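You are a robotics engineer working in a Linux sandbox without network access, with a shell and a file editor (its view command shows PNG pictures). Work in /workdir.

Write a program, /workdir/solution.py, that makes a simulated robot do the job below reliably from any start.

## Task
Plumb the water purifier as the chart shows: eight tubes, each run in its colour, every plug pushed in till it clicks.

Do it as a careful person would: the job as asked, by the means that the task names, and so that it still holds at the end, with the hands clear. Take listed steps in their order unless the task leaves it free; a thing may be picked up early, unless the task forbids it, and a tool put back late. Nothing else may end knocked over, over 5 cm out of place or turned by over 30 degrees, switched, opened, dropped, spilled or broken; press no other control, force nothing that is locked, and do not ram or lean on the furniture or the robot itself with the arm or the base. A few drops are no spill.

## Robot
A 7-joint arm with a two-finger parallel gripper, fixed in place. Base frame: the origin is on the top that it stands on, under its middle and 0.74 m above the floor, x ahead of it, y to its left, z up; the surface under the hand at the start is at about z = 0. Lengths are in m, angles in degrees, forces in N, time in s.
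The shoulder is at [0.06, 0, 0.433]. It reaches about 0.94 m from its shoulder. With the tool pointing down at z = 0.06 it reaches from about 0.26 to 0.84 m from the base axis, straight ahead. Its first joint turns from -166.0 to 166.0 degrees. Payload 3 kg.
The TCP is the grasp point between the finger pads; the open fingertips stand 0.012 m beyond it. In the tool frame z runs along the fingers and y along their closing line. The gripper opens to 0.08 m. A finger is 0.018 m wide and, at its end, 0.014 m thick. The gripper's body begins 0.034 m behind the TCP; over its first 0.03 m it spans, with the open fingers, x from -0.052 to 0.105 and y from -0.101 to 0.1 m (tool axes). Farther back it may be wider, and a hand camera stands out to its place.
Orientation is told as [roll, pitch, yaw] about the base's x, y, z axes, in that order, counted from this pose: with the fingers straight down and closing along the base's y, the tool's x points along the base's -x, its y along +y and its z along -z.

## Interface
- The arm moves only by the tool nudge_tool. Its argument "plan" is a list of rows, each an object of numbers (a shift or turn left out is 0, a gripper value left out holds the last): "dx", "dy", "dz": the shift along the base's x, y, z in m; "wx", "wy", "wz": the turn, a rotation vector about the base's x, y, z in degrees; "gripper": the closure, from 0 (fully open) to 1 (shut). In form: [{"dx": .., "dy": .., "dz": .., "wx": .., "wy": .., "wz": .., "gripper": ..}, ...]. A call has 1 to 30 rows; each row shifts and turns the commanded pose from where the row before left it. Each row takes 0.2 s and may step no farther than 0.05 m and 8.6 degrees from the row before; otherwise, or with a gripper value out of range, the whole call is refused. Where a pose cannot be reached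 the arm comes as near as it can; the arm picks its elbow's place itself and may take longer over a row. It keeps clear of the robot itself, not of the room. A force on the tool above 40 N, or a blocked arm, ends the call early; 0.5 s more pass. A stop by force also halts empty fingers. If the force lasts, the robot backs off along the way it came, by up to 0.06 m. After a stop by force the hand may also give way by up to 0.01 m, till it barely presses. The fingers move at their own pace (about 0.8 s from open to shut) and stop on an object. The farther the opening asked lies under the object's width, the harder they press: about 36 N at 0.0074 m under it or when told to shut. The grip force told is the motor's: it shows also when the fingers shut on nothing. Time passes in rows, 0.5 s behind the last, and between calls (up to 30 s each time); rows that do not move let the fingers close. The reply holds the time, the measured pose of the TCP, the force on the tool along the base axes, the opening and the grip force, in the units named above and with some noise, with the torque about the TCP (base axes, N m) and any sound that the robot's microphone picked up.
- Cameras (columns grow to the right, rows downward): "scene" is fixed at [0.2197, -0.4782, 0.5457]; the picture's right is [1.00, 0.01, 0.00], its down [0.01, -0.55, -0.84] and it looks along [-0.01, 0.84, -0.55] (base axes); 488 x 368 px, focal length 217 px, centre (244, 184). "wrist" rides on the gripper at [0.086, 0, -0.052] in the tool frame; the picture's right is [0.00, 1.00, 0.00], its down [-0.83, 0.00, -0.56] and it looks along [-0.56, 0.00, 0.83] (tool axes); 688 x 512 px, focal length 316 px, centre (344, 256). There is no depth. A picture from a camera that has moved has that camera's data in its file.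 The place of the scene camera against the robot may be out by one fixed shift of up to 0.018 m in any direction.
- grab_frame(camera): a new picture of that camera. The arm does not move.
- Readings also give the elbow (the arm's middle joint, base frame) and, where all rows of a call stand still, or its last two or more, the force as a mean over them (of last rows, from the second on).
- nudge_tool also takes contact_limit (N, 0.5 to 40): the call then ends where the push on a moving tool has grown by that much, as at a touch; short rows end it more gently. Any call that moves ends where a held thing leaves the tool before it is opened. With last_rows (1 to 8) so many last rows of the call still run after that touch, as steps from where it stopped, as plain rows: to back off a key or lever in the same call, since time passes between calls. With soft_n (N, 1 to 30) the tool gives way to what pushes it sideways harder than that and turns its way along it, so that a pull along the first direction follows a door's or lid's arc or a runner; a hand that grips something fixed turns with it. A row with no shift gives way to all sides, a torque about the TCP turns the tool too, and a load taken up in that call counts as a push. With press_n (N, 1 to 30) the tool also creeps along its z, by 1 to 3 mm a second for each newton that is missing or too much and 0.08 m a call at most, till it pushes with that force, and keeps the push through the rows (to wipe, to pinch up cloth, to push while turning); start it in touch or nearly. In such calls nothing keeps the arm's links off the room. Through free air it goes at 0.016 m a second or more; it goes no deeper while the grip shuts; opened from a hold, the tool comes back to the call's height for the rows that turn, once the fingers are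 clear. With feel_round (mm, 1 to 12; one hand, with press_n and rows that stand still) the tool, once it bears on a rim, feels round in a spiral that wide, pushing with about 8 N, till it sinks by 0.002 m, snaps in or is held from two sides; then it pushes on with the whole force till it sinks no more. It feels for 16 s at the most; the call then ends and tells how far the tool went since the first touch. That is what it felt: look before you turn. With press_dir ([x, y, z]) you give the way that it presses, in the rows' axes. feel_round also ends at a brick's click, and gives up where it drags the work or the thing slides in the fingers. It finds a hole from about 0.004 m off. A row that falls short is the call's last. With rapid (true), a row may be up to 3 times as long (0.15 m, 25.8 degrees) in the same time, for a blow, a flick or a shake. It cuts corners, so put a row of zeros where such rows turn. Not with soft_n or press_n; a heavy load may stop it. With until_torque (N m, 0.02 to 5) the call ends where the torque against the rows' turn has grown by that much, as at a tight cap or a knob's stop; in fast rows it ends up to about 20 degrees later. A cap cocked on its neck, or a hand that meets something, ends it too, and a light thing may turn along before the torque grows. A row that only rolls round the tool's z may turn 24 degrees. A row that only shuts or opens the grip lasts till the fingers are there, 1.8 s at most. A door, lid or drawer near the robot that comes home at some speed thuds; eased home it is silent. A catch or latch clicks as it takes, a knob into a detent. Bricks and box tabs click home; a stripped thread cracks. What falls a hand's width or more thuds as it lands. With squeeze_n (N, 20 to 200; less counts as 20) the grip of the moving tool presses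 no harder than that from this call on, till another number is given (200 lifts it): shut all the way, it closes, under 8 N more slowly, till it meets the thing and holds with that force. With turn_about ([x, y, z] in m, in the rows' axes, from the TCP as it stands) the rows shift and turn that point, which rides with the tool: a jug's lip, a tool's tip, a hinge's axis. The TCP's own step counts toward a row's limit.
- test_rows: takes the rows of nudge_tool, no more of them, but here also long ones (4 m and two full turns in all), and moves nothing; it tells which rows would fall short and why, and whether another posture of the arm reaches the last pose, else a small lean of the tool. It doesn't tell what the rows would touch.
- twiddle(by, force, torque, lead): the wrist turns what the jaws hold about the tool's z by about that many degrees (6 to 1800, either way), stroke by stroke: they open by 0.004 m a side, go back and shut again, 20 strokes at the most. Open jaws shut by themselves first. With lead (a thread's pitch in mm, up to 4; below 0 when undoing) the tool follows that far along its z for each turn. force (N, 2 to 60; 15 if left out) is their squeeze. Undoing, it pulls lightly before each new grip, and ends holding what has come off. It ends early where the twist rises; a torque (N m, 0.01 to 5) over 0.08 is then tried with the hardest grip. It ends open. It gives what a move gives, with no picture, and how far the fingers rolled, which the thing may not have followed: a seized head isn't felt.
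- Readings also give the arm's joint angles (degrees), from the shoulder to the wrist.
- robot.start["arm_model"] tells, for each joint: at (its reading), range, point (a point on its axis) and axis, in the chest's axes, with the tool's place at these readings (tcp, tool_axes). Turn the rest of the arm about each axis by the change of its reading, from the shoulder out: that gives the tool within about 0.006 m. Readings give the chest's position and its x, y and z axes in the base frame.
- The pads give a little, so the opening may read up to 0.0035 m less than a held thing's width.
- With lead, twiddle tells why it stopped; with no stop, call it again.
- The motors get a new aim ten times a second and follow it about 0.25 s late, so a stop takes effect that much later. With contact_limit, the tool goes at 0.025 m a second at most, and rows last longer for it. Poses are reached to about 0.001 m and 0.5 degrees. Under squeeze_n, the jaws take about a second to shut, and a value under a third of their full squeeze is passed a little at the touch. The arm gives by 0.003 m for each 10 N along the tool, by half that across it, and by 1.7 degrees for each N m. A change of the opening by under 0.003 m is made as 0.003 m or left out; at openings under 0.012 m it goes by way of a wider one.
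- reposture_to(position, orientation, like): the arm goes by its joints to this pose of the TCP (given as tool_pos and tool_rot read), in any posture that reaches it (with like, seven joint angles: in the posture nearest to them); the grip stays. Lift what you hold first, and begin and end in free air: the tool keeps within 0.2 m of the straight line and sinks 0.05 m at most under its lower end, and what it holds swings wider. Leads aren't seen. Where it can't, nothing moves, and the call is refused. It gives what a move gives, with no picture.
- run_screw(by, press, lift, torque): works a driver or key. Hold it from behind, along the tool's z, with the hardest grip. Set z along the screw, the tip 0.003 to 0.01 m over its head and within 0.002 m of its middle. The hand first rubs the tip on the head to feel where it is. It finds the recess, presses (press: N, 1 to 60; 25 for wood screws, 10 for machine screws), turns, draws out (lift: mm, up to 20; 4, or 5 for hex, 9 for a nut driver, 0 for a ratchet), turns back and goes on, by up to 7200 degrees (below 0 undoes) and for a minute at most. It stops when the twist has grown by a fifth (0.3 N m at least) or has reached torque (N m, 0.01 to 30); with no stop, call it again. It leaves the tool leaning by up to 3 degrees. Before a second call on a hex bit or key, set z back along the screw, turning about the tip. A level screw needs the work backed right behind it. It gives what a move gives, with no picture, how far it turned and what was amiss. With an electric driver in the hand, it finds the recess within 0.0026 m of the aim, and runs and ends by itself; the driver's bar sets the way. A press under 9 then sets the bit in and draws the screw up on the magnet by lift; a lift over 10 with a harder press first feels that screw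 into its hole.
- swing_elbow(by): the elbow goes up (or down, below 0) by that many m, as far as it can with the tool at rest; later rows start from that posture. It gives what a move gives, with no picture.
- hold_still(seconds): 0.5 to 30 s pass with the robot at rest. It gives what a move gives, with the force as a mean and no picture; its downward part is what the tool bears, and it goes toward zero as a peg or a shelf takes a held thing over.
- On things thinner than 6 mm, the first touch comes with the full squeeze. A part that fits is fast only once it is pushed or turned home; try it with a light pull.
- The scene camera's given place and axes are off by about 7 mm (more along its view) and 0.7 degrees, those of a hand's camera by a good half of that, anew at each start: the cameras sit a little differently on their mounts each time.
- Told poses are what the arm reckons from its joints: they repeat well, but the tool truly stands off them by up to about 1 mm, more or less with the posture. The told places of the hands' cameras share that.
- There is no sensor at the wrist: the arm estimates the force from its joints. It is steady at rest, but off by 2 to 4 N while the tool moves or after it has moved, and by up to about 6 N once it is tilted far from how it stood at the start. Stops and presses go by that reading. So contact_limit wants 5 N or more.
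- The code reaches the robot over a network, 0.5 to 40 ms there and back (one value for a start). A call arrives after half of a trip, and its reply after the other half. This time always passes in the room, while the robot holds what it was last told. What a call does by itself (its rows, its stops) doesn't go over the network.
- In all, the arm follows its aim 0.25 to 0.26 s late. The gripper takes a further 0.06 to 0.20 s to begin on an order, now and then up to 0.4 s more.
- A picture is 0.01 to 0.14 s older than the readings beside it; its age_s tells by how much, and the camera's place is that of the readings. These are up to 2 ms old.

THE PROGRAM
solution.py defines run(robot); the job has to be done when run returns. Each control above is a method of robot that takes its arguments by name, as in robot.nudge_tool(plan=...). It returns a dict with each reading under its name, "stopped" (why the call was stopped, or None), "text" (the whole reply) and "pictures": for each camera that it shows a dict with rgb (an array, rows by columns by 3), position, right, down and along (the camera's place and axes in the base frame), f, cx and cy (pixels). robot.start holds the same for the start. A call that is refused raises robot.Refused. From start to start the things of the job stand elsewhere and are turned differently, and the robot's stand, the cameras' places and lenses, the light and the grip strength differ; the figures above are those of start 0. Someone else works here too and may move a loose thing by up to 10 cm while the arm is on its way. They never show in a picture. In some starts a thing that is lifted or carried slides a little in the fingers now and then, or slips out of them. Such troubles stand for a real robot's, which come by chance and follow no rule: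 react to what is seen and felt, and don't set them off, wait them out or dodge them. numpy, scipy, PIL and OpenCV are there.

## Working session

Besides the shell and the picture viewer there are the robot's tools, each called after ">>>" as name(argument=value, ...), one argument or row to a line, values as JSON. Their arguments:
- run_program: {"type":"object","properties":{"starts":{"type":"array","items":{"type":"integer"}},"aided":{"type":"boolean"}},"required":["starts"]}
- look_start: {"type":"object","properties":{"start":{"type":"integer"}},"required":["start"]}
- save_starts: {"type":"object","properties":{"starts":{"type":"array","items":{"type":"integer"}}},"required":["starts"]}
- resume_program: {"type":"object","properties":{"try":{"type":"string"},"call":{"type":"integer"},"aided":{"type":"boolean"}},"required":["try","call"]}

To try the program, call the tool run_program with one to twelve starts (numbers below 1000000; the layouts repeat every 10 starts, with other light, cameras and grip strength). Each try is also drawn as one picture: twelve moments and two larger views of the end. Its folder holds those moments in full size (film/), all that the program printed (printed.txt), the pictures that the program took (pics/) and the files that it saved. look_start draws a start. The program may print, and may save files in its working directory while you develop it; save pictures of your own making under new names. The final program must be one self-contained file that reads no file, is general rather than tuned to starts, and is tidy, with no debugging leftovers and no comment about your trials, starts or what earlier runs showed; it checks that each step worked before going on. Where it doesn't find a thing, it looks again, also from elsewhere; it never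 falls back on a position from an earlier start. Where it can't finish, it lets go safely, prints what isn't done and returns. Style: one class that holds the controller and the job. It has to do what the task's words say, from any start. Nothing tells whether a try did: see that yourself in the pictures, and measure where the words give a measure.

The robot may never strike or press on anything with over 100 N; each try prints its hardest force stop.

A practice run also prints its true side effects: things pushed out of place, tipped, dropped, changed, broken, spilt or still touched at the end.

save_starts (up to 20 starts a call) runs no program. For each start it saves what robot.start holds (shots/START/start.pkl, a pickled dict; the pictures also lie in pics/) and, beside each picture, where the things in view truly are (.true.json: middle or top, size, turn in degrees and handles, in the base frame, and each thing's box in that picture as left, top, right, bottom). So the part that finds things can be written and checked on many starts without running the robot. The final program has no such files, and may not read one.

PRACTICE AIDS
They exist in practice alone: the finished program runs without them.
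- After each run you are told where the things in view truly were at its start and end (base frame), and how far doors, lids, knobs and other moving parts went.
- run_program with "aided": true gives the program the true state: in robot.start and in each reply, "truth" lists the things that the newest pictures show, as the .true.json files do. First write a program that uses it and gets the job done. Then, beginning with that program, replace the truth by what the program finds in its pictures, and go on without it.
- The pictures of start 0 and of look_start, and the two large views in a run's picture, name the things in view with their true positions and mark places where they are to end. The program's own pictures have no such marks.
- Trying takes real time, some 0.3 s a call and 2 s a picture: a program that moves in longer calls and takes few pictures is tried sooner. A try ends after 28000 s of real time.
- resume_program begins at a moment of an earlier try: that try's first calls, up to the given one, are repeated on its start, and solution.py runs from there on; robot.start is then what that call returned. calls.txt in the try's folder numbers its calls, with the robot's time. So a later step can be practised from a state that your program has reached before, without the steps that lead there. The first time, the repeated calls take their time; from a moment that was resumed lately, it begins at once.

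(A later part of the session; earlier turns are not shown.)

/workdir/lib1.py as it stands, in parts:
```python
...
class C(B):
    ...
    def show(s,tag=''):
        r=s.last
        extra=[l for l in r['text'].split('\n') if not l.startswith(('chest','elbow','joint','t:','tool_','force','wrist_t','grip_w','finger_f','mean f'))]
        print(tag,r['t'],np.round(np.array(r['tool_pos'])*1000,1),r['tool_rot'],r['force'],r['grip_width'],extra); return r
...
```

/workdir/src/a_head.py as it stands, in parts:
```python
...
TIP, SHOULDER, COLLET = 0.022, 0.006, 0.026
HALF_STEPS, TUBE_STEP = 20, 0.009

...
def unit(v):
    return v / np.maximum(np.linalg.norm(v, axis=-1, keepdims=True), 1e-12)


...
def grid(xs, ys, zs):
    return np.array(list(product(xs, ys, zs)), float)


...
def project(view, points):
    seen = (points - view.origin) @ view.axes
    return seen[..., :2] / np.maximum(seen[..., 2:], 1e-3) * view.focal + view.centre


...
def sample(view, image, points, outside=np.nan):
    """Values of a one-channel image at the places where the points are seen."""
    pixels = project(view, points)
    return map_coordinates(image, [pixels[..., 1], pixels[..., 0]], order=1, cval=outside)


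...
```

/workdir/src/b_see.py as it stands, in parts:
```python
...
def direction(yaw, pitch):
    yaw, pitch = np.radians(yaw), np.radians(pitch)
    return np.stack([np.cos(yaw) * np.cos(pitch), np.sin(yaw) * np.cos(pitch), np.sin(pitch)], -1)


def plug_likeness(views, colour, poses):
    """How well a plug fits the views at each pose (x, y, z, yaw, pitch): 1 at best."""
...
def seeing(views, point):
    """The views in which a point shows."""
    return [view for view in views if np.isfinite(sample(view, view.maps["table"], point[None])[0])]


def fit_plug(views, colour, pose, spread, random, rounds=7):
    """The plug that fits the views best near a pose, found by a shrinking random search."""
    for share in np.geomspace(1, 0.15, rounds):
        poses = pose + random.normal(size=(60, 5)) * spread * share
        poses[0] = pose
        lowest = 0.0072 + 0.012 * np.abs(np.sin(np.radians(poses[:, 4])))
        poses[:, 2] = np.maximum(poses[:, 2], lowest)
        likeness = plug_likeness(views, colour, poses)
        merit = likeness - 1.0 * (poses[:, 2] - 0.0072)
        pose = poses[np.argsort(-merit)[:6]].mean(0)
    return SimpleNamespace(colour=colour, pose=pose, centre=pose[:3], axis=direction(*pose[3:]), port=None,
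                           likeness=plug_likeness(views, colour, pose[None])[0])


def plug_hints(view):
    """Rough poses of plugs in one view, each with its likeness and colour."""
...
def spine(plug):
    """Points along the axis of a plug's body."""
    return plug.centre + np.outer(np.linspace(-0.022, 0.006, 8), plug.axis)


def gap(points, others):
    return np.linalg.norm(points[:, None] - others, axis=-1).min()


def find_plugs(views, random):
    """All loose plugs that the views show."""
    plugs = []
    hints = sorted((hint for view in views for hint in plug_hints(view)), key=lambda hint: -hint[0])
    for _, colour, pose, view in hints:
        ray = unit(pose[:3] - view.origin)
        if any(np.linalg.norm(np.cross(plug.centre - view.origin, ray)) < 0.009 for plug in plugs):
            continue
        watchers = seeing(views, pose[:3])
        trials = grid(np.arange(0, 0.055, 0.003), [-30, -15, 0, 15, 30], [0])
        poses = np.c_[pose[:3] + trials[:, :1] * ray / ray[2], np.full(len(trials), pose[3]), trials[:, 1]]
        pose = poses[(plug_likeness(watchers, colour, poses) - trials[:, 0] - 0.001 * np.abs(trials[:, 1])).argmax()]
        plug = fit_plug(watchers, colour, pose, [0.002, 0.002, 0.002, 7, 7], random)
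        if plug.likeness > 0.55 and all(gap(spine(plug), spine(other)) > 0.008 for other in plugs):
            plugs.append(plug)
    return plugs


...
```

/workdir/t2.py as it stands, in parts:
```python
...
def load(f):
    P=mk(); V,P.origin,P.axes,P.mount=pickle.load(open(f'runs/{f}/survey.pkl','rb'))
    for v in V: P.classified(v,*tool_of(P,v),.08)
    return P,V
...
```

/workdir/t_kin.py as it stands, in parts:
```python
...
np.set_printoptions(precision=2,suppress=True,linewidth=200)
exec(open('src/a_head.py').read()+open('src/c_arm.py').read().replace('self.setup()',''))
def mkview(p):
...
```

```bash
cd /workdir; cat dv.py fake.py t2.py t3.py t4.py pm.py
```

```text
import sys,pickle,glob,json,numpy as np,time,os
np.set_printoptions(precision=3,suppress=True,linewidth=220)
for f in sorted(glob.glob('/workdir/src/[a-m]_*.py')): exec(compile(open(f).read(),f,'exec')) if os.path.basename(f)<'c' else None
exec(compile(''.join(open(f).read() for f in sorted(glob.glob('/workdir/src/[c-m]_*.py'))),'cls','exec'))
def pic(run,n):
    d=glob.glob('/workdir/runs/'+run)[0]; p=json.load(open(f'{d}/pics/{n:03d}_wrist.json')); p['rgb']=cv2.imread(f'{d}/pics/{n:03d}_wrist.png')[...,::-1].copy(); return p
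def mk(i=0): return Plumber(SimpleNamespace(start=pickle.load(open(f'/workdir/shots/{i}/start.pkl','rb'))))
from dv import *
import dv
LAY={0:(-45,.40,.41),1:(0,.40,.31),2:(-45,.35,.46),3:(-45,.40,.31),4:(-45,.4,.41),5:(45,.40,-.39),6:(-45,.40,.31),7:(-45,.4,.41),8:(-45,.35,.46),9:(0,.40,.11)}
class Fake:
    class Refused(Exception): pass
    def __init__(s,i,lay=None):
        s.start=pickle.load(open(f'/workdir/shots/{i}/start.pkl','rb')); s.K=Plumber(s); s.q=s.K.joints; s.p=s.K.place; s.R=s.K.tool; s.n=0
        y,d,c=lay or LAY[i]; s.A=turn(Z,y); s.o=s.A@[d,c,0]; s.T=Plumber(s); s.T.axes,s.T.origin=s.A,s.o; s.minclear=1; s.log=[]
    def rep(s):
        t,R,_,_=s.K.forward(s.q[None]); s.n+=1; s.tp,s.tR=t[0],R[0]
        return {'stopped':None,'text':'','tool_pos':t[0],'tool_rot':Rotation.from_matrix(R[0]@DOWN).as_euler('xyz',degrees=True),'joint angles':s.q,'force':[0,0,0],'t':s.n}
    def mv(s,q):
        t,R,_,_=s.K.forward(s.q+(q-s.q)*np.linspace(0,1,6)[:,None])
        c=min(s.T.hand_clearance((a-s.o)@s.A,s.A.T@r,.04) for a,r in zip(t,R)); s.minclear=min(s.minclear,c); s.q=q
    def nudge_tool(s,plan,**k):
        for r in plan:
            s.p=s.p+[r.get(a,0) for a in('dx','dy','dz')]; s.R=turn(np.array([r.get(a,0) for a in('wx','wy','wz')]),1)@s.R
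            s.mv(s.K.solve(s.p,s.R,[s.q],10)[0][0])
        return s.rep()
    def reposture_to(s,position,orientation,like):
        s.p=np.array(position); s.R=Rotation.from_euler('xyz',orientation,degrees=True).as_matrix()@DOWN; s.mv(np.array(like)); s.log.append(like); return s.rep()
    def grab_frame(s,camera):
        R=s.tR; return {'pictures':{'wrist':dict(rgb=np.zeros((8,8,3),np.uint8),f=316.,cx=344,cy=256,position=s.tp+R@CAMERA,right=R@Y,down=R@unit(np.array([-.83,0,-.56])),along=R@unit(SIGHT))}}
def setup(i,lay=None,k0=6):
    F=Fake(i,lay); P=Plumber(F)
    dv.find_row=lambda v:(3,F.o+F.A@port_place(k0),bearing(F.A[:,0]))
    def fr(view,e,reach):
        T=(port_place(np.arange(16))@F.A.T+F.o-P.origin)@P.axes; j=np.linalg.norm(T-e,axis=1).argmin(); uv=project(view,T[j])
        return T[j] if np.linalg.norm(T[j]-e)<reach and 20<uv[0]<668 and 20<uv[1]<340 else None
    dv.find_ring=fr
    return F,P
if __name__=='__main__':
  for i,lay in [(i,None) for i in (0,1,2,3,5,6,9)]+[(5,(45,.4,-.31)),(5,(0,.4,-.31)),(5,(45,.35,-.46)),(9,(0,.35,.21))]:
    for k0 in (4,11):
        F,P=setup(i,lay,k0); t=time.time(); L=[]; lk=P.look; P.look=lambda:(L.append(1),lk())[1]
        try:
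            P.spot_purifier(); P.take_side(); P.calibrate(); n=len(L); V=P.survey_views(np.linspace(.36,-.36,5))
            print(i,lay,k0,'cal views',n,'surv',len(V),'calls',F.n,'clear %.3f'%F.minclear,'err',np.linalg.norm(P.origin-F.o).round(4),'%.1fs'%(time.time()-t))
        except Trouble as e: print(i,lay,k0,e)
from dv import *
def tool_of(P,v):
    R=v.told_axes@np.c_[Y,unit(np.array([-.83,0,-.56])),unit(SIGHT)].T
    return (v.told_origin-R@CAMERA-P.origin)@P.axes, P.axes.T@R
def load(f):
    P=mk(); V,P.origin,P.axes,P.mount=pickle.load(open(f'runs/{f}/survey.pkl','rb'))
    for v in V: P.classified(v,*tool_of(P,v),.08)
    return P,V
COL={'red':(0,0,255),'yellow':(0,220,255),'blue':(255,90,0),'black':(0,0,0),'white':(255,255,255),'table':(60,110,60)}
def cls(v):
    im=sum(np.nan_to_num(v.maps[k])[...,None]*np.array(c) for k,c in COL.items())+np.clip(1-sum(np.nan_to_num(v.maps[k]) for k in COL),0,1)[...,None]*np.array([160,0,160])
    return im.clip(0,255).astype(np.uint8)
if __name__=='__main__':
    ims=[]
    for f,k in (('015_start12',0),('016_start24',2),('016_start25',1),('015_start16',3),('016_start20',0),('016_start28',3)):
        P,V=load(f); im=cls(V[k]); h=np.isnan(V[k].maps['table']); im[h]=V[k].rgb[h][:,::-1]*[1,.6,1]; ims.append(im[::-1,::-1])
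    cv2.imwrite('v/a.png',np.vstack([np.hstack(ims[:3]),np.hstack(ims[3:])]))
from t2 import *
P,V=load('015_start16')
def tri(obs):
    A=0;b=0
    for v,uv in obs:
        d=unit(rays(v,np.array([687-uv[0],511-uv[1]],float))); M=np.eye(3)-np.outer(d,d); A=A+M; b=b+M@v.origin
    return P.origin+P.axes@np.linalg.solve(A,b)
print(tri([(V[3],(548,382)),(V[4],(239,382))]),tri([(V[3],(521,375)),(V[4],(253,375))]))
def truth(i):
    T=[]
    for f in glob.glob(f'shots/{i}/pics/*.true.json'):
        T+=[t for t in json.load(open(f))['things'] if t['name']=='stem plug']
    return T
ims=[]
for f in ('015_start12','015_start16','016_start20','016_start24','016_start25','016_start28'):
    P,V=load(f); t=time.time(); pl=find_plugs(V,P.random); t=time.time()-t
    T=truth(f[-1]); C=np.array([x['centre'] for x in T]); E=[]
    for p in pl:
        c=P.origin+P.axes@p.centre; j=np.linalg.norm(C-c,axis=1).argmin()
        if np.linalg.norm(C[j]-c)<.012: E.append(np.r_[(c-C[j])@P.axes*1000,(c-C[j])@P.axes@p.axis*1000,wrapped(2*(p.pose[3]+bearing(P.axes[:,0])-T[j]['yaw']-90))/2,abs(p.pose[4])-(90-T[j]['tilt'])])
    E=np.array(E)
    print(f,len(pl),'%.1fs'%t,' '.join(f'{p.colour[:3]}{p.likeness:.2f}' for p in pl)); print('   ',len(E),'mean',E.mean(0).round(1),'std',E.std(0).round(1),'max',abs(E).max(0).round(1))
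    pickle.dump(pl,open(f'runs/{f}/plugs.pkl','wb'))
    if f[-1]=='6': print(E.round(1),[p.pose[3:].round() for p in pl])
from t2 import *
def draw(v,pl,H=None):
    im=np.ascontiguousarray(v.rgb[::-1,::-1,::-1])
    f=lambda P:(np.array([687,511])-project(v,P)).round().astype(np.int32)
    for k,p in enumerate(pl):
        if H: cv2.polylines(im,[f(H[k][0][H[k][1].argmin()])],False,(255,0,255),1)
        a=f(np.array([p.centre+TIP*p.axis,p.centre-COLLET*p.axis])); cv2.line(im,tuple(a[0].tolist()),tuple(a[1].tolist()),(255,0,255),1); cv2.putText(im,str(k),tuple(a[0].tolist()),0,.5,(255,255,0),2)
    return im
if __name__=='__main__':
  ims=[]
  for f,vi in (('015_start12',2),('015_start16',3),('016_start20',0),('016_start24',2),('016_start25',1),('016_start25',3)):
    P,V=load(f); pl=pickle.load(open(f'runs/{f}/plugs.pkl','rb')); t=time.time()
    H=[trace_half(V,p) for p in pl]; t=time.time()-t; out=[]
    for i,p in enumerate(pl):
        c=sorted((joint_cost(H[i],H[j]),j) for j,q in enumerate(pl) if j!=i and q.colour==p.colour)
        if c and c[0][1]>i:
            a,b=H[i][0][H[i][1].argmin()],H[c[0][1]][0][H[c[0][1]][1].argmin()]
            out.append(f'{i}-{c[0][1]}:{c[0][0]:.0f}/{c[1][0] if len(c)>1 else 0:.0f}({H[i][1].min()+H[c[0][1]][1].min():.0f},{(b[-1]-a[-1])@unit(a[-1]-a[-2])*1000:.0f})')
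    print(f,'%.1fs'%t,*out); ims.append(draw(V[vi],pl,H))
  cv2.imwrite('v/a.png',np.vstack([np.hstack(ims[:3]),np.hstack(ims[3:])]))
import sys,glob,cv2,numpy as np
# montage of a try's own pictures: pm.py RUNDIRGLOB cols scale idx...
d=glob.glob('runs/'+sys.argv[1])[0]; cols=int(sys.argv[2]); sc=float(sys.argv[3])
fs=sorted(glob.glob(d+'/pics/*_wrist.png'),key=lambda f:int(f.split('/')[-1].split('_')[0]))
sel=[]
for a in sys.argv[4:]:
    if ':' in a: sel+=fs[slice(*[int(x) if x else None for x in a.split(':')])]
    elif a[0]=='c': sel+=[f for f in fs if int(f.split('/')[-1].split('_')[0])==int(a[1:])]
    else: sel.append(fs[int(a)])
ims=[]
for f in sel:
    im=np.ascontiguousarray(cv2.imread(f)[::-1,::-1]); im=cv2.resize(im,None,fx=sc,fy=sc,interpolation=cv2.INTER_AREA if sc<1 else cv2.INTER_CUBIC)
    cv2.putText(im,f.split('/')[-1].split('_')[0],(4,16),0,0.6,(255,0,255),2); ims.append(im)
while len(ims)%cols: ims.append(ims[0]*0)
cv2.imwrite('v/a.png',np.vstack([np.hstack(ims[i:i+cols]) for i in range(0,len(ims),cols)]))
print(len(fs))
```

```bash
cd /workdir; python3 t4.py; ls old; cat lib1.py | head -150
```

```text
015_start12 0.6s 0-1:8/10(4,-144) 1-6:7/8(4,-17) 2-9:25/63(14,-126) 3-5:11/100(9,0) 4-6:7/11(4,-141) 7-10:14/3790(9,20) 8-13:14/30(3,12) 11-14:22/0(10,25) 12-15:17/0(4,18)
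015_start16 0.6s 0-8:15/0(4,15) 1-3:16/619(5,17) 2-5:15/414(5,21) 4-10:26/0(12,-0) 6-16:22/25(10,-25) 7-16:24/25(11,-4) 9-11:16/1390(4,18) 12-13:17/2286(6,19) 14-15:18/414(7,12)
016_start20 0.6s 0-1:16/0(5,14) 2-7:18/223(4,17) 3-4:16/4461(6,21) 5-6:16/49(5,20) 8-9:17/49(5,20) 10-11:13/223(4,20) 12-15:13/305(10,1) 13-14:19/0(15,19)
016_start24 0.5s 0-2:12/15(10,-11) 1-5:16/0(7,-1) 3-10:16/641(5,20) 4-6:17/414(7,16) 7-11:16/480(4,22) 8-12:11/298(8,10) 9-13:20/0(10,21) 14-15:22/48(7,18)
016_start25 0.6s 0-15:22/0(10,16) 1-2:19/147(7,13) 3-7:15/19(5,14) 4-5:17/669(11,16) 6-10:15/98(5,19) 7-12:7/15(5,31) 8-13:17/2811(7,24) 9-11:23/0(11,24)
016_start25 0.6s 0-15:22/0(10,16) 1-2:19/147(7,13) 3-7:15/19(5,14) 4-5:17/669(11,16) 6-10:15/98(5,19) 7-12:7/15(5,31) 8-13:17/2811(7,24) 9-11:23/0(11,24)
best.py
exp13.py
import numpy as np, os, pickle, time
from scipy.spatial.transform import Rotation as Rot
R0=np.diag([-1.,1.,-1.])
def rpy2R(rpy): return Rot.from_euler('xyz',rpy,degrees=True).as_matrix()@R0
def pose(yaw,tilt): return Rot.from_euler('z',yaw,degrees=True).as_matrix()@Rot.from_euler('y',-tilt,degrees=True).as_matrix()@R0
class B:
    def __init__(s,robot):
        s.r=robot; s.last=robot.start; s.n=0
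    @property
    def p(s): return np.array(s.last['tool_pos'],float)
    @property
    def R(s): return rpy2R(s.last['tool_rot'])
    def go(s,p,R=None,grip=None,step=0.04,**kw):
        R=s.R if R is None else R
        d=np.array(p)-s.p; w=np.degrees(Rot.from_matrix(R@s.R.T).as_rotvec())
        n=int(max(1,np.ceil(np.linalg.norm(d)/step),np.ceil(np.linalg.norm(w)/8)))
        row=dict(dx=d[0]/n,dy=d[1]/n,dz=d[2]/n,wx=w[0]/n,wy=w[1]/n,wz=w[2]/n)
        row={k:float(v) for k,v in row.items()}
        if grip is not None: row['gripper']=grip
        s.last=s.r.nudge_tool(plan=[row]*n,**kw)
        return s.last
    def snap(s,name,cam='wrist'):
        f=s.r.grab_frame(camera=cam)
        pickle.dump(f,open(f'{name}.pkl','wb'))
        return f
def brief(r,tag=''):
    t=[l for l in r['text'].split('\n') if not l.startswith(('chest','elbow','joints allow'))]
    print(tag,' | '.join(t), 'RT %.1f'%(time.time()-T0))
    return r
T0=time.time()
class C(B):
    def N(s,rows,tag='',**k):
        s.last=s.r.nudge_tool(plan=rows,**k); return s.show(tag)
    def show(s,tag=''):
        r=s.last
        extra=[l for l in r['text'].split('\n') if not l.startswith(('chest','elbow','joint','t:','tool_','force','wrist_t','grip_w','finger_f','mean f'))]
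        print(tag,r['t'],np.round(np.array(r['tool_pos'])*1000,1),r['tool_rot'],r['force'],r['grip_width'],extra); return r
    def fine(s,p,n=4):
        for i in range(n):
            d=np.array(p)-s.p
            if np.abs(d).max()<0.0004: break
            d*=0.7 if np.abs(d).max()<0.002 else 1
            s.N([dict(dx=d[0],dy=d[1],dz=d[2])],'  fine')
class Kin:
    def __init__(s,st):
        m=st['arm_model']; c=np.array(st['chest position']); A=np.array(st['chest axes']).T
        s.at=np.array(m['at']); s.rng=np.array(m['range'])
        s.pt=np.array(m['point'])@A.T+c; s.ax=np.array(m['axis'])@A.T
        s.ax/=np.linalg.norm(s.ax,axis=1)[:,None]
        s.tcp=A@np.array(m['tcp'])+c; s.Rt=A@np.array(m['tool_axes']).T
        s.K=np.array([np.cross(np.eye(3),a) for a in s.ax])
    def fk(s,q):
        q=np.atleast_2d(q); n=len(q); a=np.radians(q-s.at)
        R=np.tile(np.eye(3),(n,1,1)); t=np.zeros((n,3)); P=np.zeros((n,7,3));X=P.copy()
        for i in range(7):
            P[:,i]=R@s.pt[i]+t; X[:,i]=R@s.ax[i]
            Q=np.eye(3)+np.sin(a[:,i])[:,None,None]*s.K[i]+(1-np.cos(a[:,i]))[:,None,None]*(s.K[i]@s.K[i])
            R=R@Q; t=P[:,i]-R@s.pt[i]
        return R@s.tcp+t,R@s.Rt,P,X
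    def ik(s,p,R,q,it=80):
        q=np.array(q,float)
        for _ in range(it):
            t,Q,P,X=s.fk(q)
            e=np.c_[p-t,0.3*Rot.from_matrix(R@Q.transpose(0,2,1)).as_rotvec()]
            J=np.concatenate([np.cross(X,t[:,None]-P),0.3*X],2)
            dq=np.degrees(J@np.linalg.solve(J.transpose(0,2,1)@J+1e-4*np.eye(6),e[...,None]))[...,0]
            dq*=np.minimum(1,20/np.abs(dq).max(1,keepdims=True))
            q=np.clip(q+dq,s.rng[:,0],s.rng[:,1])
        return q,np.linalg.norm(e,axis=1)
def R2rpy(R): return Rot.from_matrix(R@R0).as_euler('xyz',degrees=True)
def run(robot):
    b=C(robot); k=Kin(robot.start); rng=np.random.default_rng(0)
    def post(p,R,want=65):
        q0=rng.uniform(k.rng[:,0],k.rng[:,1],(300,7)); q0[:,1]=np.abs(q0[:,1])*0.7
        q,e=k.ik(np.array(p),R,q0,50); q=q[(e<1e-3)&(q[:,1]>0)]
        t,Q,P,X=k.fk(q)
        sh=np.array([0.06,0,0.433]); w=P[:,4]-sh; w/=np.linalg.norm(w,axis=1)[:,None]
        side=np.cross([0,0,1],w); side/=np.linalg.norm(side,axis=1)[:,None]; up=np.cross(w,side)
        el=P[:,3]-sh; sw=np.degrees(np.arctan2((el*side).sum(1),(el*up).sum(1)))
        mar=np.minimum(q-k.rng[:,0],k.rng[:,1]-q).min(1)
        return q[np.argmin(np.abs(sw-want)+5*np.maximum(0,12-mar))]
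```

View /workdir/start0/pics/000_scene.png

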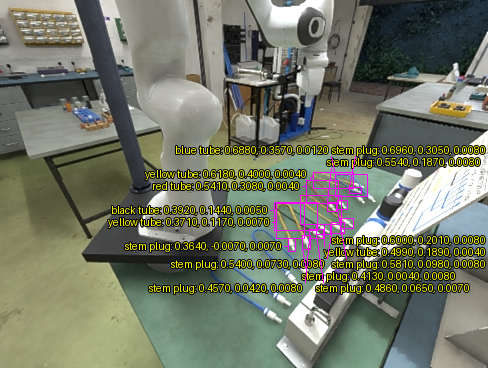

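View /workdir/v/a.png

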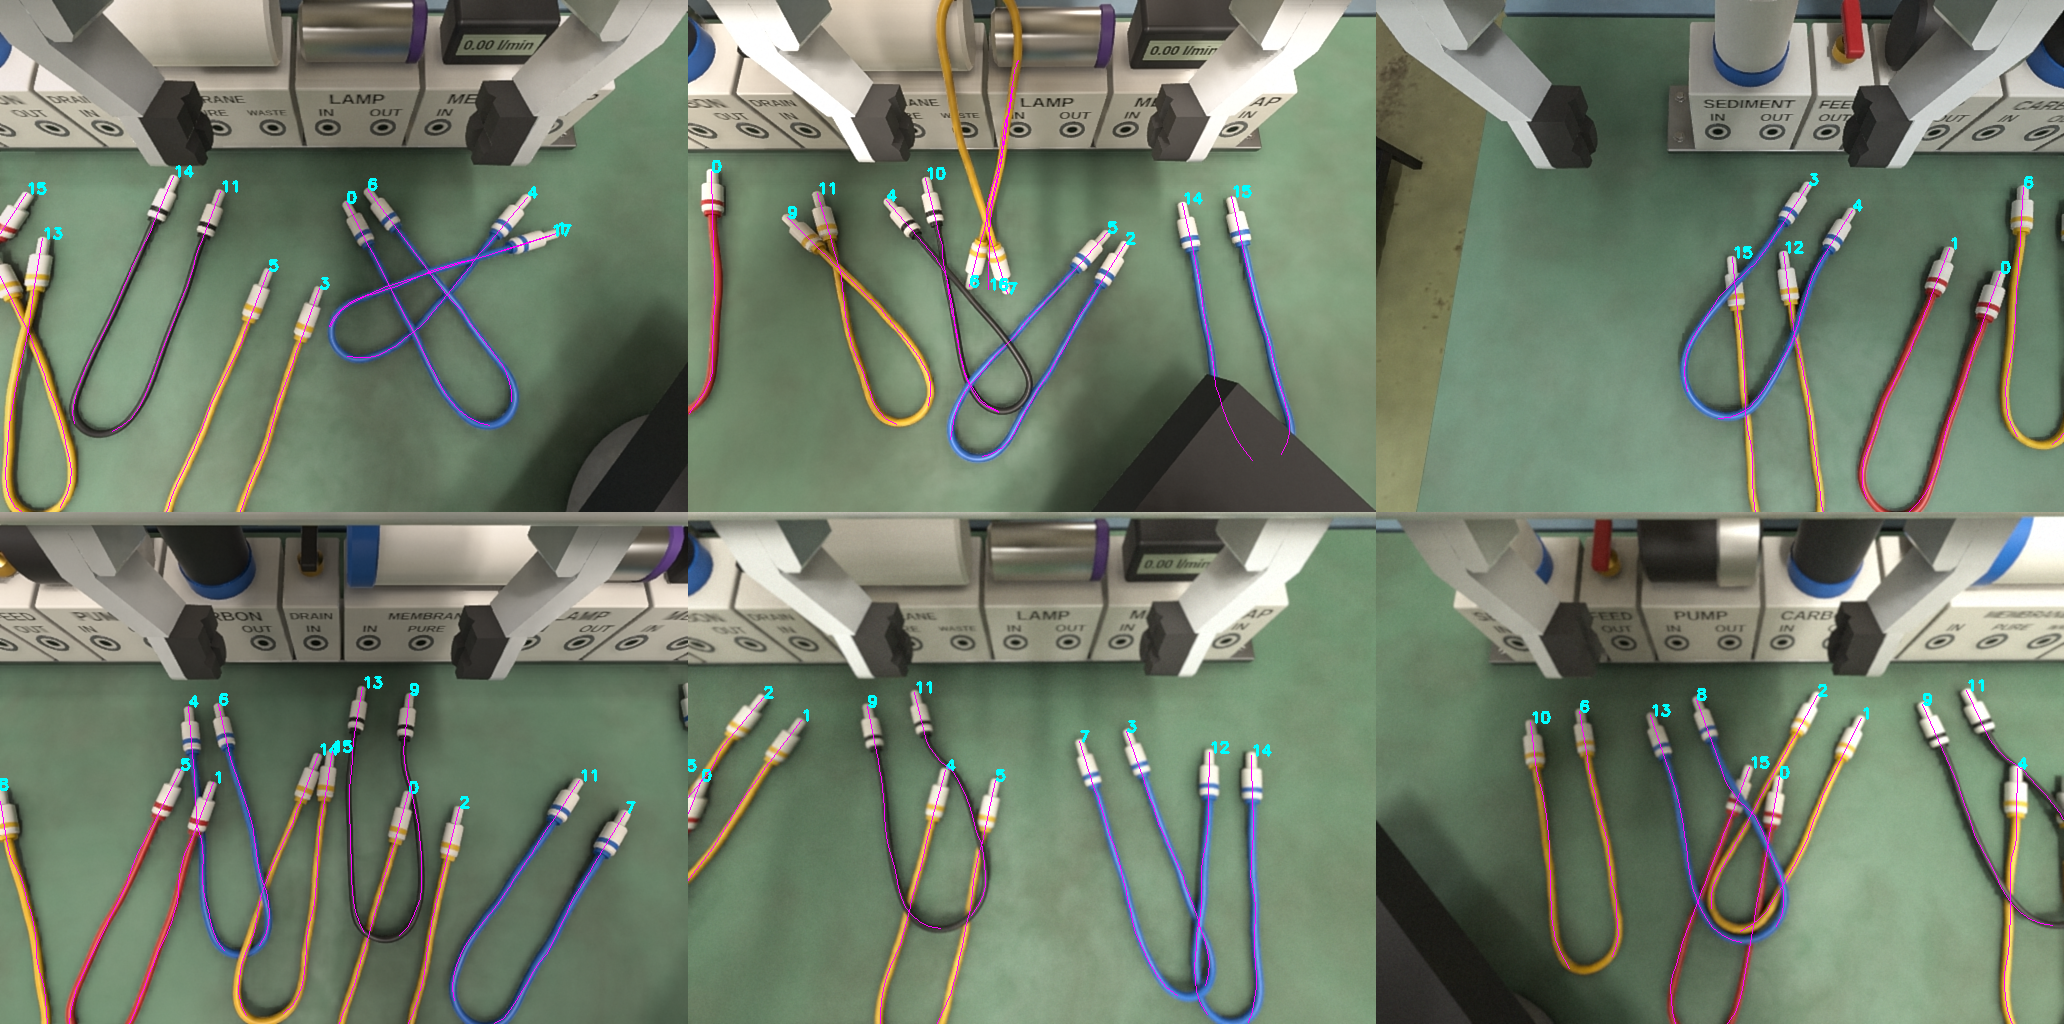

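```bash
cd /workdir; for d in runs/016* runs/01[0-3]*; do echo $d $(stat -c %y $d/printed.txt | cut -c12-19) $(stat -c %y $(ls $d/pics/*|head -1) | cut -c12-19) $(ls $d/pics/*.png | wc -l) $(tail -1 $d/calls.txt | cut -c1-60); done; grep -h RT runs/00[3-4]*/printed.txt | sed 's/.*\(t: [0-9.]*\).*\(RT.*\)/\1 \2/' | tail -8; ls runs/016_start20; cat runs/016_start20/printed.txt; sed -n 150,200p lib1.py; tail -30 old/exp13.py
```

```text
runs/016_start20 23:16:50 00:00:00 17 49 54.1 s grab_frame
runs/016_start21 23:16:32 00:00:00 2 3 4.8 s reposture_to
runs/016_start23 23:16:26 00:00:00 3 6 6.8 s reposture_to
runs/016_start24 23:16:43 00:00:00 17 47 49.8 s grab_frame
runs/016_start25 23:16:47 00:00:00 14 39 42.8 s grab_frame
runs/016_start27 23:16:26 00:00:00 3 8 10.0 s grab_frame
runs/016_start28 23:16:46 00:00:00 13 35 37.7 s grab_frame
runs/016_start29 23:16:31 00:00:00 7 18 20.6 s reposture_to
runs/010_start9 22:55:10 00:00:00 4 84 67.2 s grab_frame
runs/011_start9 22:56:34 00:00:00 8 115 97.1 s grab_frame
runs/012_start9 22:59:31 00:00:00 9 79 107.0 s nudge_tool
runs/013_start9 23:00:59 00:00:00 2 149 206.8 s nudge_tool
calls.txt
film
film.png
pics
plugs.pkl
printed.txt
solution.py
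survey.pkl
1 [ 0.3996  0.4105 -0.0004] -45.01 [ 0.15 -0.41  0.28] [1.4 4.  1.5] 52 5
5 54.1 1.854503029
    def post(p,R,want=65):
        q0=rng.uniform(k.rng[:,0],k.rng[:,1],(300,7)); q0[:,1]=np.abs(q0[:,1])*0.7
        q,e=k.ik(np.array(p),R,q0,50); q=q[(e<1e-3)&(q[:,1]>0)]
        t,Q,P,X=k.fk(q)
        sh=np.array([0.06,0,0.433]); w=P[:,4]-sh; w/=np.linalg.norm(w,axis=1)[:,None]
        side=np.cross([0,0,1],w); side/=np.linalg.norm(side,axis=1)[:,None]; up=np.cross(w,side)
        el=P[:,3]-sh; sw=np.degrees(np.arctan2((el*side).sum(1),(el*up).sum(1)))
        mar=np.minimum(q-k.rng[:,0],k.rng[:,1]-q).min(1)
        return q[np.argmin(np.abs(sw-want)+5*np.maximum(0,12-mar))]

    def rep(p,R,tag='',want=65):
        q=post(p,R,want)
        try:
            b.last=robot.reposture_to(position=[float(v) for v in p],orientation=[float(v) for v in R2rpy(R)],like=[float(v) for v in q]); print(tag,want,np.round(q),b.last['joint angles'],b.last['t'])
        except robot.Refused as e: print('refused',tag,want,p,np.round(q),e)
    b.N([{'gripper':0.83}])
    for want in (20,40,55,65,75): rep([0.33,0.3,0.25],pose(0,0),'a',want)
    for want in (75,65,55,40): rep([0.33,0.25,0.15],pose(0,22),'b',want)
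    for want in (75,65,55,45): rep([0.35,0.23,0.06],pose(0,28),'c',want)
    for i in (1,2,4,5,6,7,8,9,10):
        y=0.4695-0.048*i
        rep([0.35,y,0.06],pose(0,18),f'port {i}',55)
        out=[]
        for tilt,roll in ((18,0),(18,6),(18,12),(14,12),(22,6)):
            R=Rot.from_euler('x',roll,degrees=True).as_matrix()@pose(0,tilt)
            b.go([0.36,y-0.008*np.sin(np.radians(roll)),0.048],R)
            b.last=robot.nudge_tool(plan=[{'dx':0.002}]*14,contact_limit=5)
            out.append((tilt,roll,round(b.p[0]*1000,1)))
            b.go([0.36,y,0.048],R)
        print(i,out)
```

```bash
cd /workdir; ls runs/005_start9 runs/006_start9 runs/008_start9 runs/010_start9 runs/011_start9 | tr '\n' ' '; cat > t5.py <<'E'
from dv import *
ims=[]
for f in sorted(glob.glob('runs/0[01][01568]_start9/p*.pkl')):
    d=pickle.load(open(f,'rb')); p=d['pictures']['wrist'] if 'pictures' in d else None
    if p is None: continue
    im=np.ascontiguousarray(p['rgb'][::-1,::-1,::-1][110:290,254:434]); im=cv2.resize(im,None,fx=2.2,fy=2.2,interpolation=cv2.INTER_CUBIC); cv2.putText(im,f[5:8]+f[15:],(4,16),0,.6,(255,0,255),2); ims.append(im)
print(len(ims))
ims=ims[:15]
while len(ims)%5: ims.append(ims[0]*0)
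cv2.imwrite('v/a.png',np.vstack([np.hstack(ims[i:i+5]) for i in range(0,len(ims),5)]))
E
python3 t5.py
```

```text
runs/005_start9: calls.txt film film.png p0.pkl p1.pkl p2.pkl p3.pkl p4.pkl p5.pkl p6.pkl pics printed.txt s5.pkl solution.py  runs/006_start9: calls.txt film film.png p0.pkl p1.pkl pics printed.txt q3.pkl q7.pkl s1.pkl solution.py  runs/008_start9: calls.txt film film.png p0.pkl p1.pkl pics printed.txt s1.pkl solution.py  runs/010_start9: calls.txt film film.png p0.pkl p1.pkl pics printed.txt s1.pkl solution.py  runs/011_start9: calls.txt film film.png p0.pkl p1.pkl p2.pkl p3.pkl p4.pkl pics printed.txt s0.pkl s1.pkl s2.pkl solution.py 18
```

View /workdir/v/a.png

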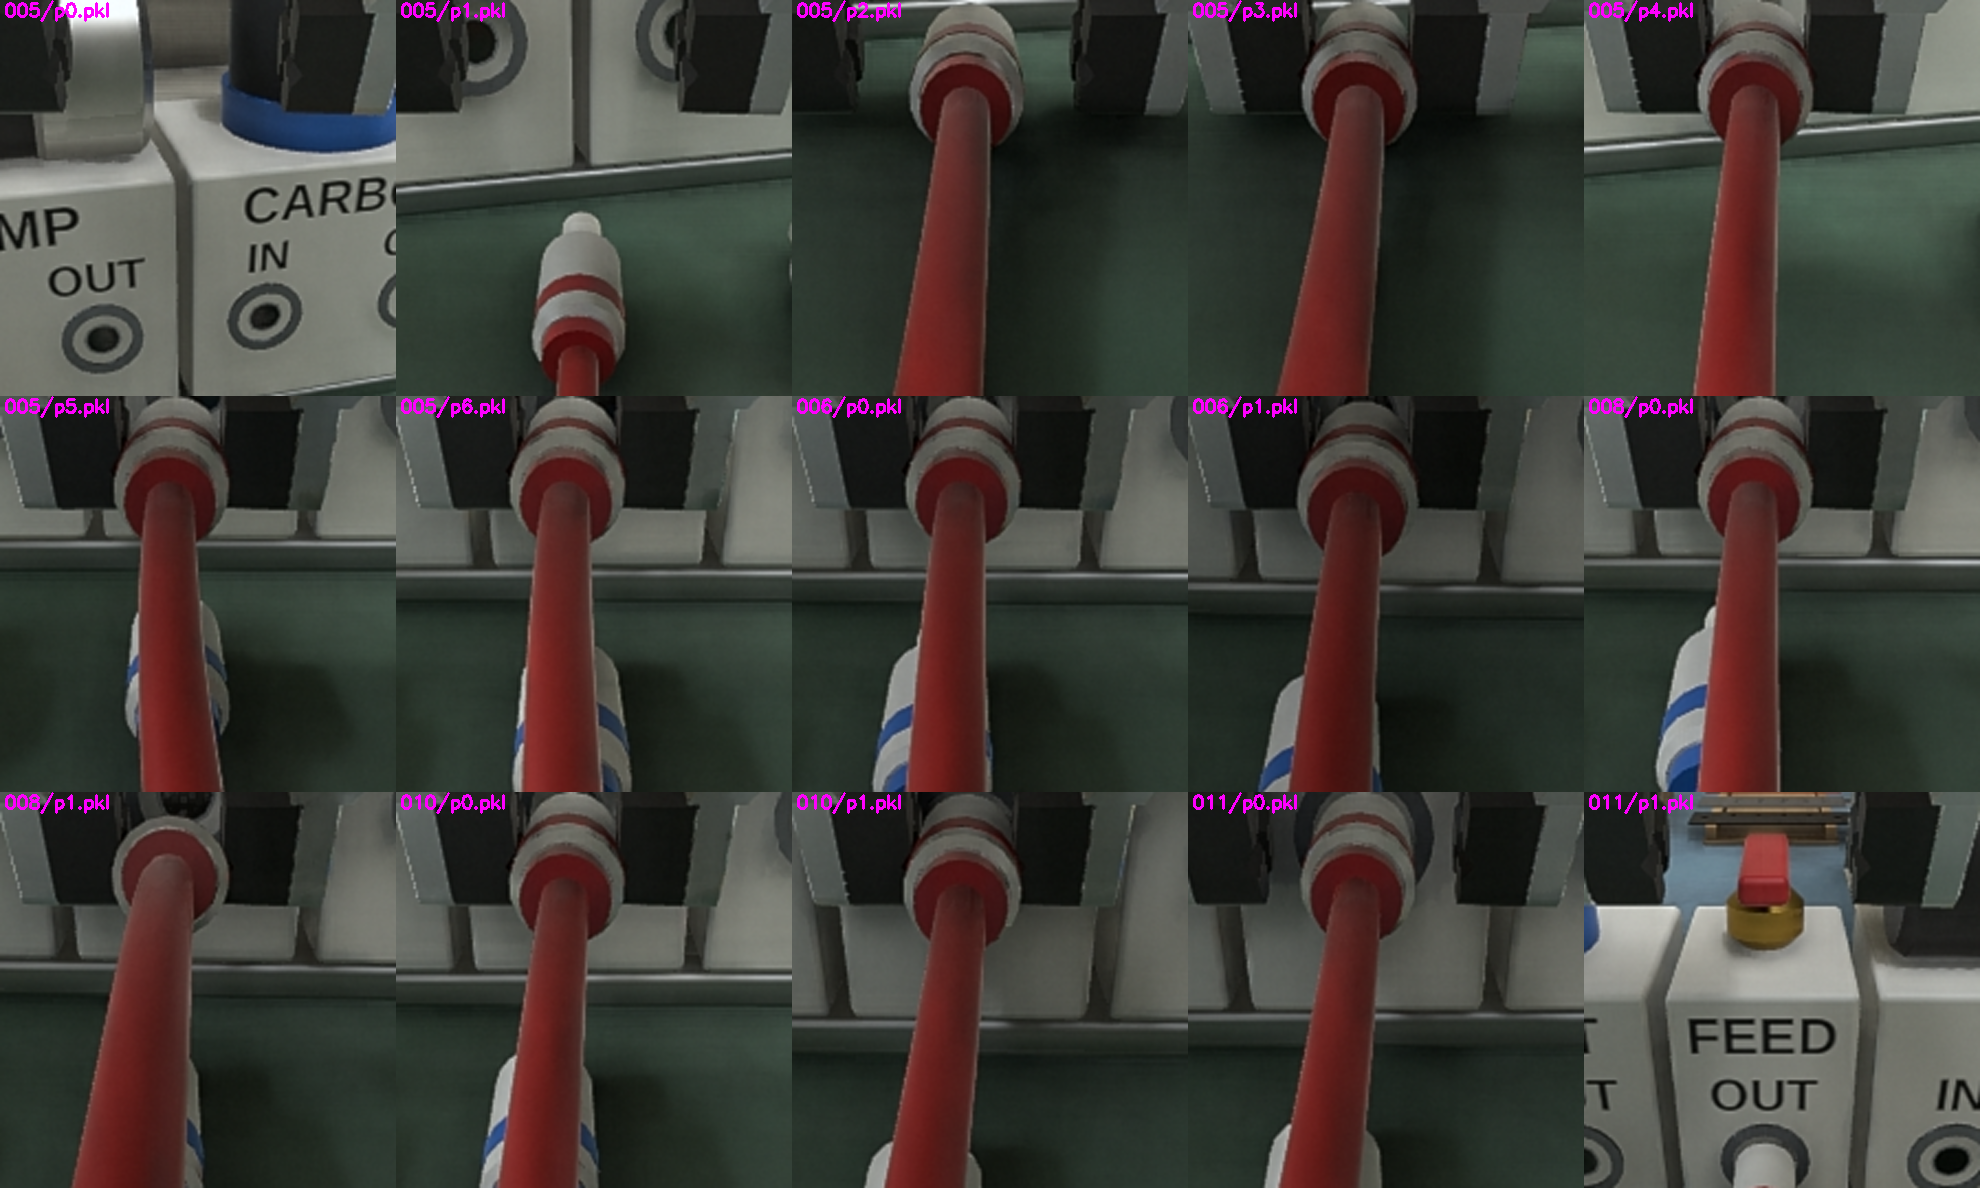

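```bash
cd /workdir; python3 - <<'E'
s=open('src/b_see.py').read()
s=s[:s.index('def find_plugs')]+'''def find_plugs(views, seated, random):
    """All loose plugs that the views show."""
    plugs = []
    hints = sorted((hint for view in views for hint in plug_hints(view)), key=lambda hint: -hint[0])
    for _, colour, pose, view in hints:
        ray = unit(pose[:3] - view.origin)
        if any(np.linalg.norm(np.cross(plug.centre - view.origin, ray)) < 0.009 for plug in plugs + seated):
            continue
        watchers = seeing(views, pose[:3])
        trials = grid(np.arange(0, 0.055, 0.003), [-30, -15, 0, 15, 30], [0])
        poses = np.c_[pose[:3] + trials[:, :1] * ray / ray[2], np.full(len(trials), pose[3]), trials[:, 1]]
        pose = poses[(plug_likeness(watchers, colour, poses) - trials[:, 0] - 0.001 * np.abs(trials[:, 1])).argmax()]
        plug = fit_plug(watchers, colour, pose, [0.002, 0.002, 0.002, 7, 7], random)
        if plug.likeness > 0.5 and all(gap(spine(plug), spine(other)) > 0.008 for other in plugs + seated):
            plugs.append(plug)
    return plugs


def tube_misfit(views, colour, points):
    """How unlike the middle of a tube of this colour each point looks: 0 at best, about 2 on bare table."""
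    total, count = np.full(len(points), 0.08), np.full(len(points), 0.1)
    for view in views:
        if ("trail", colour) not in view.maps:
            maps = view.maps
            likeness = 0.88 * maps[colour] + 0.25 * np.clip(1 - maps["table"] - maps[colour], 0, 1)
            maps["trail", colour] = -np.log(0.12 + cv2.GaussianBlur(likeness, (0, 0), BLUR))
        misfit = sample(view, view.maps["trail", colour], points)
        total += np.nan_to_num(misfit)
        count += np.isfinite(misfit)
    return total / count

BLUR, B1, B2 = 2.0, 0.0003, 0.003

def trace(views, plug, steps):
    """Likely courses of a plug's tube over so many steps: their points and their costs."""
    bends = grid([-34, -27, -20, -14, -9, -4, 0, 4, 9, 14, 20, 27, 34], [-9, 0, 9], [0])[:, :2]
    paths = (plug.centre - COLLET * plug.axis)[None, None]
    angles = np.array([[plug.pose[3] + 180, -plug.pose[4]]])
    costs, last_bend = np.zeros(1), np.zeros((1, 2))
    views = [view for view in views if np.linalg.norm(view.origin[:2] - plug.centre[:2]) < 0.5]
    for step in range(steps):
        parent, bend = np.divmod(np.arange(len(costs) * len(bends)), len(bends))
        bend = bends[bend]
        heading = angles[parent] + bend
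        points = paths[parent, -1] + TUBE_STEP * direction(*heading.T)
        points[:, 2] = np.maximum(points[:, 2], 0.003)
        heading[:, 1] = np.degrees(np.arcsin((points[:, 2] - paths[parent, -1, 2]) / (1.0001 * TUBE_STEP)))
        jerk = (bend - last_bend[parent]) ** 2 @ [B2, 0.001] if step > 1 else 0
        total = (costs[parent] + tube_misfit(views, plug.colour, points) + 2 * points[:, 2]
                 + B1 * (bend ** 2).sum(1) + jerk)
        order = np.argsort(total)[:2000]
        cells = np.c_[points[order] / [0.003, 0.003, 0.005], heading[order, 0] / 12].round().astype(np.int64)
        keep = order[np.sort(np.unique(cells @ [1 << 36, 1 << 24, 1 << 12, 1], return_index=True)[1])[:300]]
        paths = np.concatenate([paths[parent[keep]], points[keep, None]], 1)
        angles, costs, last_bend = heading[keep], total[keep], bend[keep]
    return paths, costs


def join(one, other):
    """The best way to join two half courses into one tube: its cost and its points."""
    (paths, costs), (other_paths, other_costs) = one, other
    ends, other_ends = paths[:, -1, None], other_paths[None, :, -1]
    ahead, other_ahead = unit(ends - paths[:, -2, None]), unit(other_ends - other_paths[None, :, -2])
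    step, way = other_ends - ends, unit(ahead - other_ahead)
    along = (step * way).sum(-1)
    aside = (step ** 2).sum(-1) - along ** 2
    kink = np.degrees(np.arccos(np.clip(-(ahead * other_ahead).sum(-1), -1, 1)))
    total = (costs[:, None] + other_costs + (along / 0.005) ** 2 + aside / 0.003 ** 2
             + (np.maximum(kink - 25, 0) / 10) ** 2)
    first, second = np.unravel_index(total.argmin(), total.shape)
    return total.min(), np.vstack([paths[first], other_paths[second, -2::-1]])


def matchings(ends):
    """Every way to pair the ends off; an end may also stay single."""
    if not ends:
        yield []
        return
    for mate in ends:
        for rest in matchings([end for end in ends[1:] if end != mate]):
            yield [(ends[0], mate)] + rest


def pair_up(views, plugs, count):
    """Sort plugs of one colour into at most count tubes.

    Each plug that belongs to a tube gets its mate (None if that is hidden), the tube's course
    and, as certainty, how much worse any pairing without that mate would fit the views.
    """
    halves = [trace(views, plug, TUBE_STEPS // 2) for plug in plugs]
    joins = {}
    for i, j in combinations(range(len(plugs)), 2):
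        ports = {plugs[i].port, plugs[j].port}
        settled = any(plug.mate for plug in (plugs[i], plugs[j]))
        if plugs[i].mate is plugs[j] or (None in ports and not settled):
            joins[i, j] = join(halves[i], halves[j])
    options = []
    for matching in matchings(list(range(len(plugs)))):
        pairs = [(i, j) for i, j in matching if i != j]
        singles = [plugs[i] for i, j in matching if i == j]
        if len(pairs) <= count and all(pair in joins for pair in pairs) and not any(p.mate for p in singles):
            shared = sum(np.maximum((cdist(joins[a][1], joins[b][1]).min(1) < 0.0045).sum() - 3, 0)
                         for a, b in combinations(pairs, 2))
            cost = sum(joins[pair][0] for pair in pairs) + shared + sum(28 * p.likeness for p in singles)
            options.append((cost, pairs))
    best, pairs = min(options)
    for i, j in pairs:
        certainty = min([cost for cost, others in options if (i, j) not in others], default=np.inf) - best
        for plug, mate, course in ((plugs[i], plugs[j], joins[i, j][1]), (plugs[j], plugs[i], joins[i, j][1][::-1])):
            plug.mate, plug.course, plug.certainty, plug.cost = mate, course, certainty, joins[i, j][0]
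    singles = sorted((plug for plug in plugs if not plug.mate), key=lambda plug: -plug.likeness)
    for plug in singles[:count - len(pairs)]:
        paths, costs = trace(views, plug, TUBE_STEPS)
        plug.course = paths[costs.argmin()]
    return [plug for plug in plugs if plug.course is not None]
'''
s=s.replace('''    return SimpleNamespace(colour=colour, pose=pose, centre=pose[:3], axis=direction(*pose[3:]), port=None,
                           likeness=plug_likeness(views, colour, pose[None])[0])
''','''    return new_plug(colour, pose, plug_likeness(views, colour, pose[None])[0])
''').replace('def fit_plug(','''def new_plug(colour, pose, likeness, port=None):
    return SimpleNamespace(colour=colour, pose=pose, centre=pose[:3], axis=direction(*pose[3:]),
                           likeness=likeness, port=port, mate=None, course=None, certainty=0)


def fit_plug(''').replace("return np.linalg.norm(points[:, None] - others, axis=-1).min()","return cdist(points, others).min()")
open('src/b_see.py','w').write(s)
s=open('src/a_head.py').read()
s=s.replace('HALF_STEPS, TUBE_STEP = 20, 0.009','TUBE_STEPS, TUBE_STEP = 42, 0.009').replace('from scipy.spatial.transform','from scipy.spatial.distance import cdist\nfrom scipy.spatial.transform')
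open('src/a_head.py','w').write(s)
E
cat > t4.py <<'E'
from t2 import *
import dv
def draw(v,pl):
    im=np.ascontiguousarray(v.rgb[::-1,::-1,::-1])
    f=lambda P:(np.array([687,511])-project(v,P)).round().astype(np.int32)
    for k,p in enumerate(pl):
        if p.course is not None: cv2.polylines(im,[f(p.course)],False,(255,0,255),1)
        a=f(np.array([p.centre+TIP*p.axis,p.centre-COLLET*p.axis])); cv2.line(im,tuple(a[0].tolist()),tuple(a[1].tolist()),(255,0,255),1); cv2.putText(im,str(k),tuple(a[0].tolist()),0,.5,(255,255,0),2)
    return im
if __name__=='__main__':
 for dv.BLUR,dv.B1,dv.B2 in ((2,.0003,.003),(1.5,.0003,.003),(3,.0003,.003),(2,.0003,.006),(2,.001,.003)):
  print(dv.BLUR,dv.B1,dv.B2)
  for f,vi in (('015_start12',2),('015_start16',3),('016_start20',0),('016_start24',2),('016_start25',1),('016_start28',3)):
    P,V=load(f); pl=find_plugs(V,[],P.random); t=time.time(); out=[]
    for c,n in (('yellow',3),('blue',3)):
        pair_up(V,[p for p in pl if p.colour==c],n)
    ix={id(p):k for k,p in enumerate(pl)}
    print(f[-2:],*[f'{k}-{ix[id(p.mate)]}:{p.cost:.0f}/{p.certainty:.0f}' for k,p in enumerate(pl) if p.mate and ix[id(p.mate)]>k],[k for k,p in enumerate(pl) if p.course is not None and not p.mate],'%.1f'%(time.time()-t))
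E
python3 t4.py
```

```text
2 0.0003 0.003
12 0-6:9/5 1-4:11/5 2-9:24/14 3-5:13/42 7-10:15/40 8-13:9/46 [] 1.0
16 1-3:11/45 2-5:11/44 9-11:10/44 12-13:12/43 14-15:15/40 [6] 1.1
20 2-7:12/44 3-4:13/43 5-6:11/45 8-9:11/45 10-11:9/46 12-15:14/35 [] 0.8
24 0-2:15/39 3-10:11/45 4-6:14/39 7-11:10/46 8-12:13/41 14-15:15/38 [] 0.9
25 1-2:13/40 3-7:12/24 4-5:16/36 6-10:9/44 8-13:12/40 12-14:11/24 [] 0.9
28 0-4:11/44 2-9:14/41 3-5:12/44 7-11:11/43 13-14:13/43 [1] 0.9
1.5 0.0003 0.003
12 0-6:7/2 1-4:10/2 2-9:20/12 3-5:13/42 7-10:15/41 8-13:7/47 [] 1.2
16 1-3:10/46 2-5:9/47 6-7:39/10 9-11:8/46 12-13:11/44 14-15:11/44 [] 0.9
20 2-7:11/45 3-4:11/45 5-6:9/46 8-9:11/45 10-11:8/47 12-15:14/36 [] 0.9
24 0-2:14/39 3-10:10/45 4-6:14/39 7-11:9/47 8-12:13/42 14-15:14/38 [] 0.9
25 1-2:11/42 3-7:10/26 4-5:14/38 6-10:7/47 8-13:12/40 12-14:9/26 [] 0.9
28 0-4:10/45 2-9:13/42 3-5:10/45 7-11:8/46 13-14:9/46 [1] 0.9
3 0.0003 0.003
12 0-6:12/14 1-4:15/7 2-9:23/19 3-5:17/38 7-10:17/38 8-13:14/41 [] 1.2
16 1-3:14/41 2-5:16/40 9-11:14/40 12-13:15/40 14-15:18/37 [6] 1.2
20 2-7:17/39 3-4:17/39 5-6:16/39 8-9:14/41 10-11:15/41 12-15:17/32 [] 0.9
24 0-2:18/36 3-10:16/40 4-6:18/35 7-11:14/42 8-12:16/38 14-15:19/34 [] 0.9
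25 1-2:15/38 3-7:14/29 4-5:19/34 6-10:14/39 8-13:16/37 12-14:15/29 [] 0.9
28 0-4:14/41 2-9:18/37 3-5:16/40 7-11:14/40 13-14:15/40 [1] 0.9
2 0.0003 0.006
12 0-6:11/15 1-4:14/7 2-9:24/20 3-5:14/41 7-10:16/39 8-13:12/43 [] 1.3
16 1-3:17/38 2-5:13/43 9-11:11/42 12-13:14/41 14-15:17/38 [6] 1.3
20 2-7:15/40 3-4:13/43 5-6:14/41 8-9:13/42 10-11:12/44 12-15:16/33 [] 1.0
24 0-2:17/36 3-10:14/41 4-6:17/37 7-11:11/44 8-12:15/40 14-15:18/35 [] 1.0
25 1-2:13/40 3-7:13/21 4-5:16/36 6-10:10/43 8-13:14/39 12-14:12/21 [] 1.1
28 0-4:12/43 2-9:15/40 3-5:14/42 7-11:12/42 13-14:14/42 [1] 1.1
2 0.001 0.003
12 0-6:11/20 1-4:12/5 2-9:27/22 3-5:16/39 7-10:17/38 8-13:12/43 [] 1.2
16 1-3:14/42 2-5:14/42 9-11:12/41 12-13:13/42 14-15:17/38 [6] 1.0
20 2-7:12/44 3-4:14/42 5-6:13/43 8-9:15/41 10-11:12/44 12-15:17/33 [] 0.9
24 0-2:17/37 3-10:15/40 4-6:17/36 7-11:13/43 8-12:16/39 14-15:18/35 [] 0.9
25 1-2:15/38 3-7:13/32 4-5:17/35 6-10:12/42 8-13:18/35 12-14:13/32 [] 0.8
28 0-4:15/40 2-9:16/39 3-5:16/39 7-11:11/43 13-14:14/42 [1] 0.8
```

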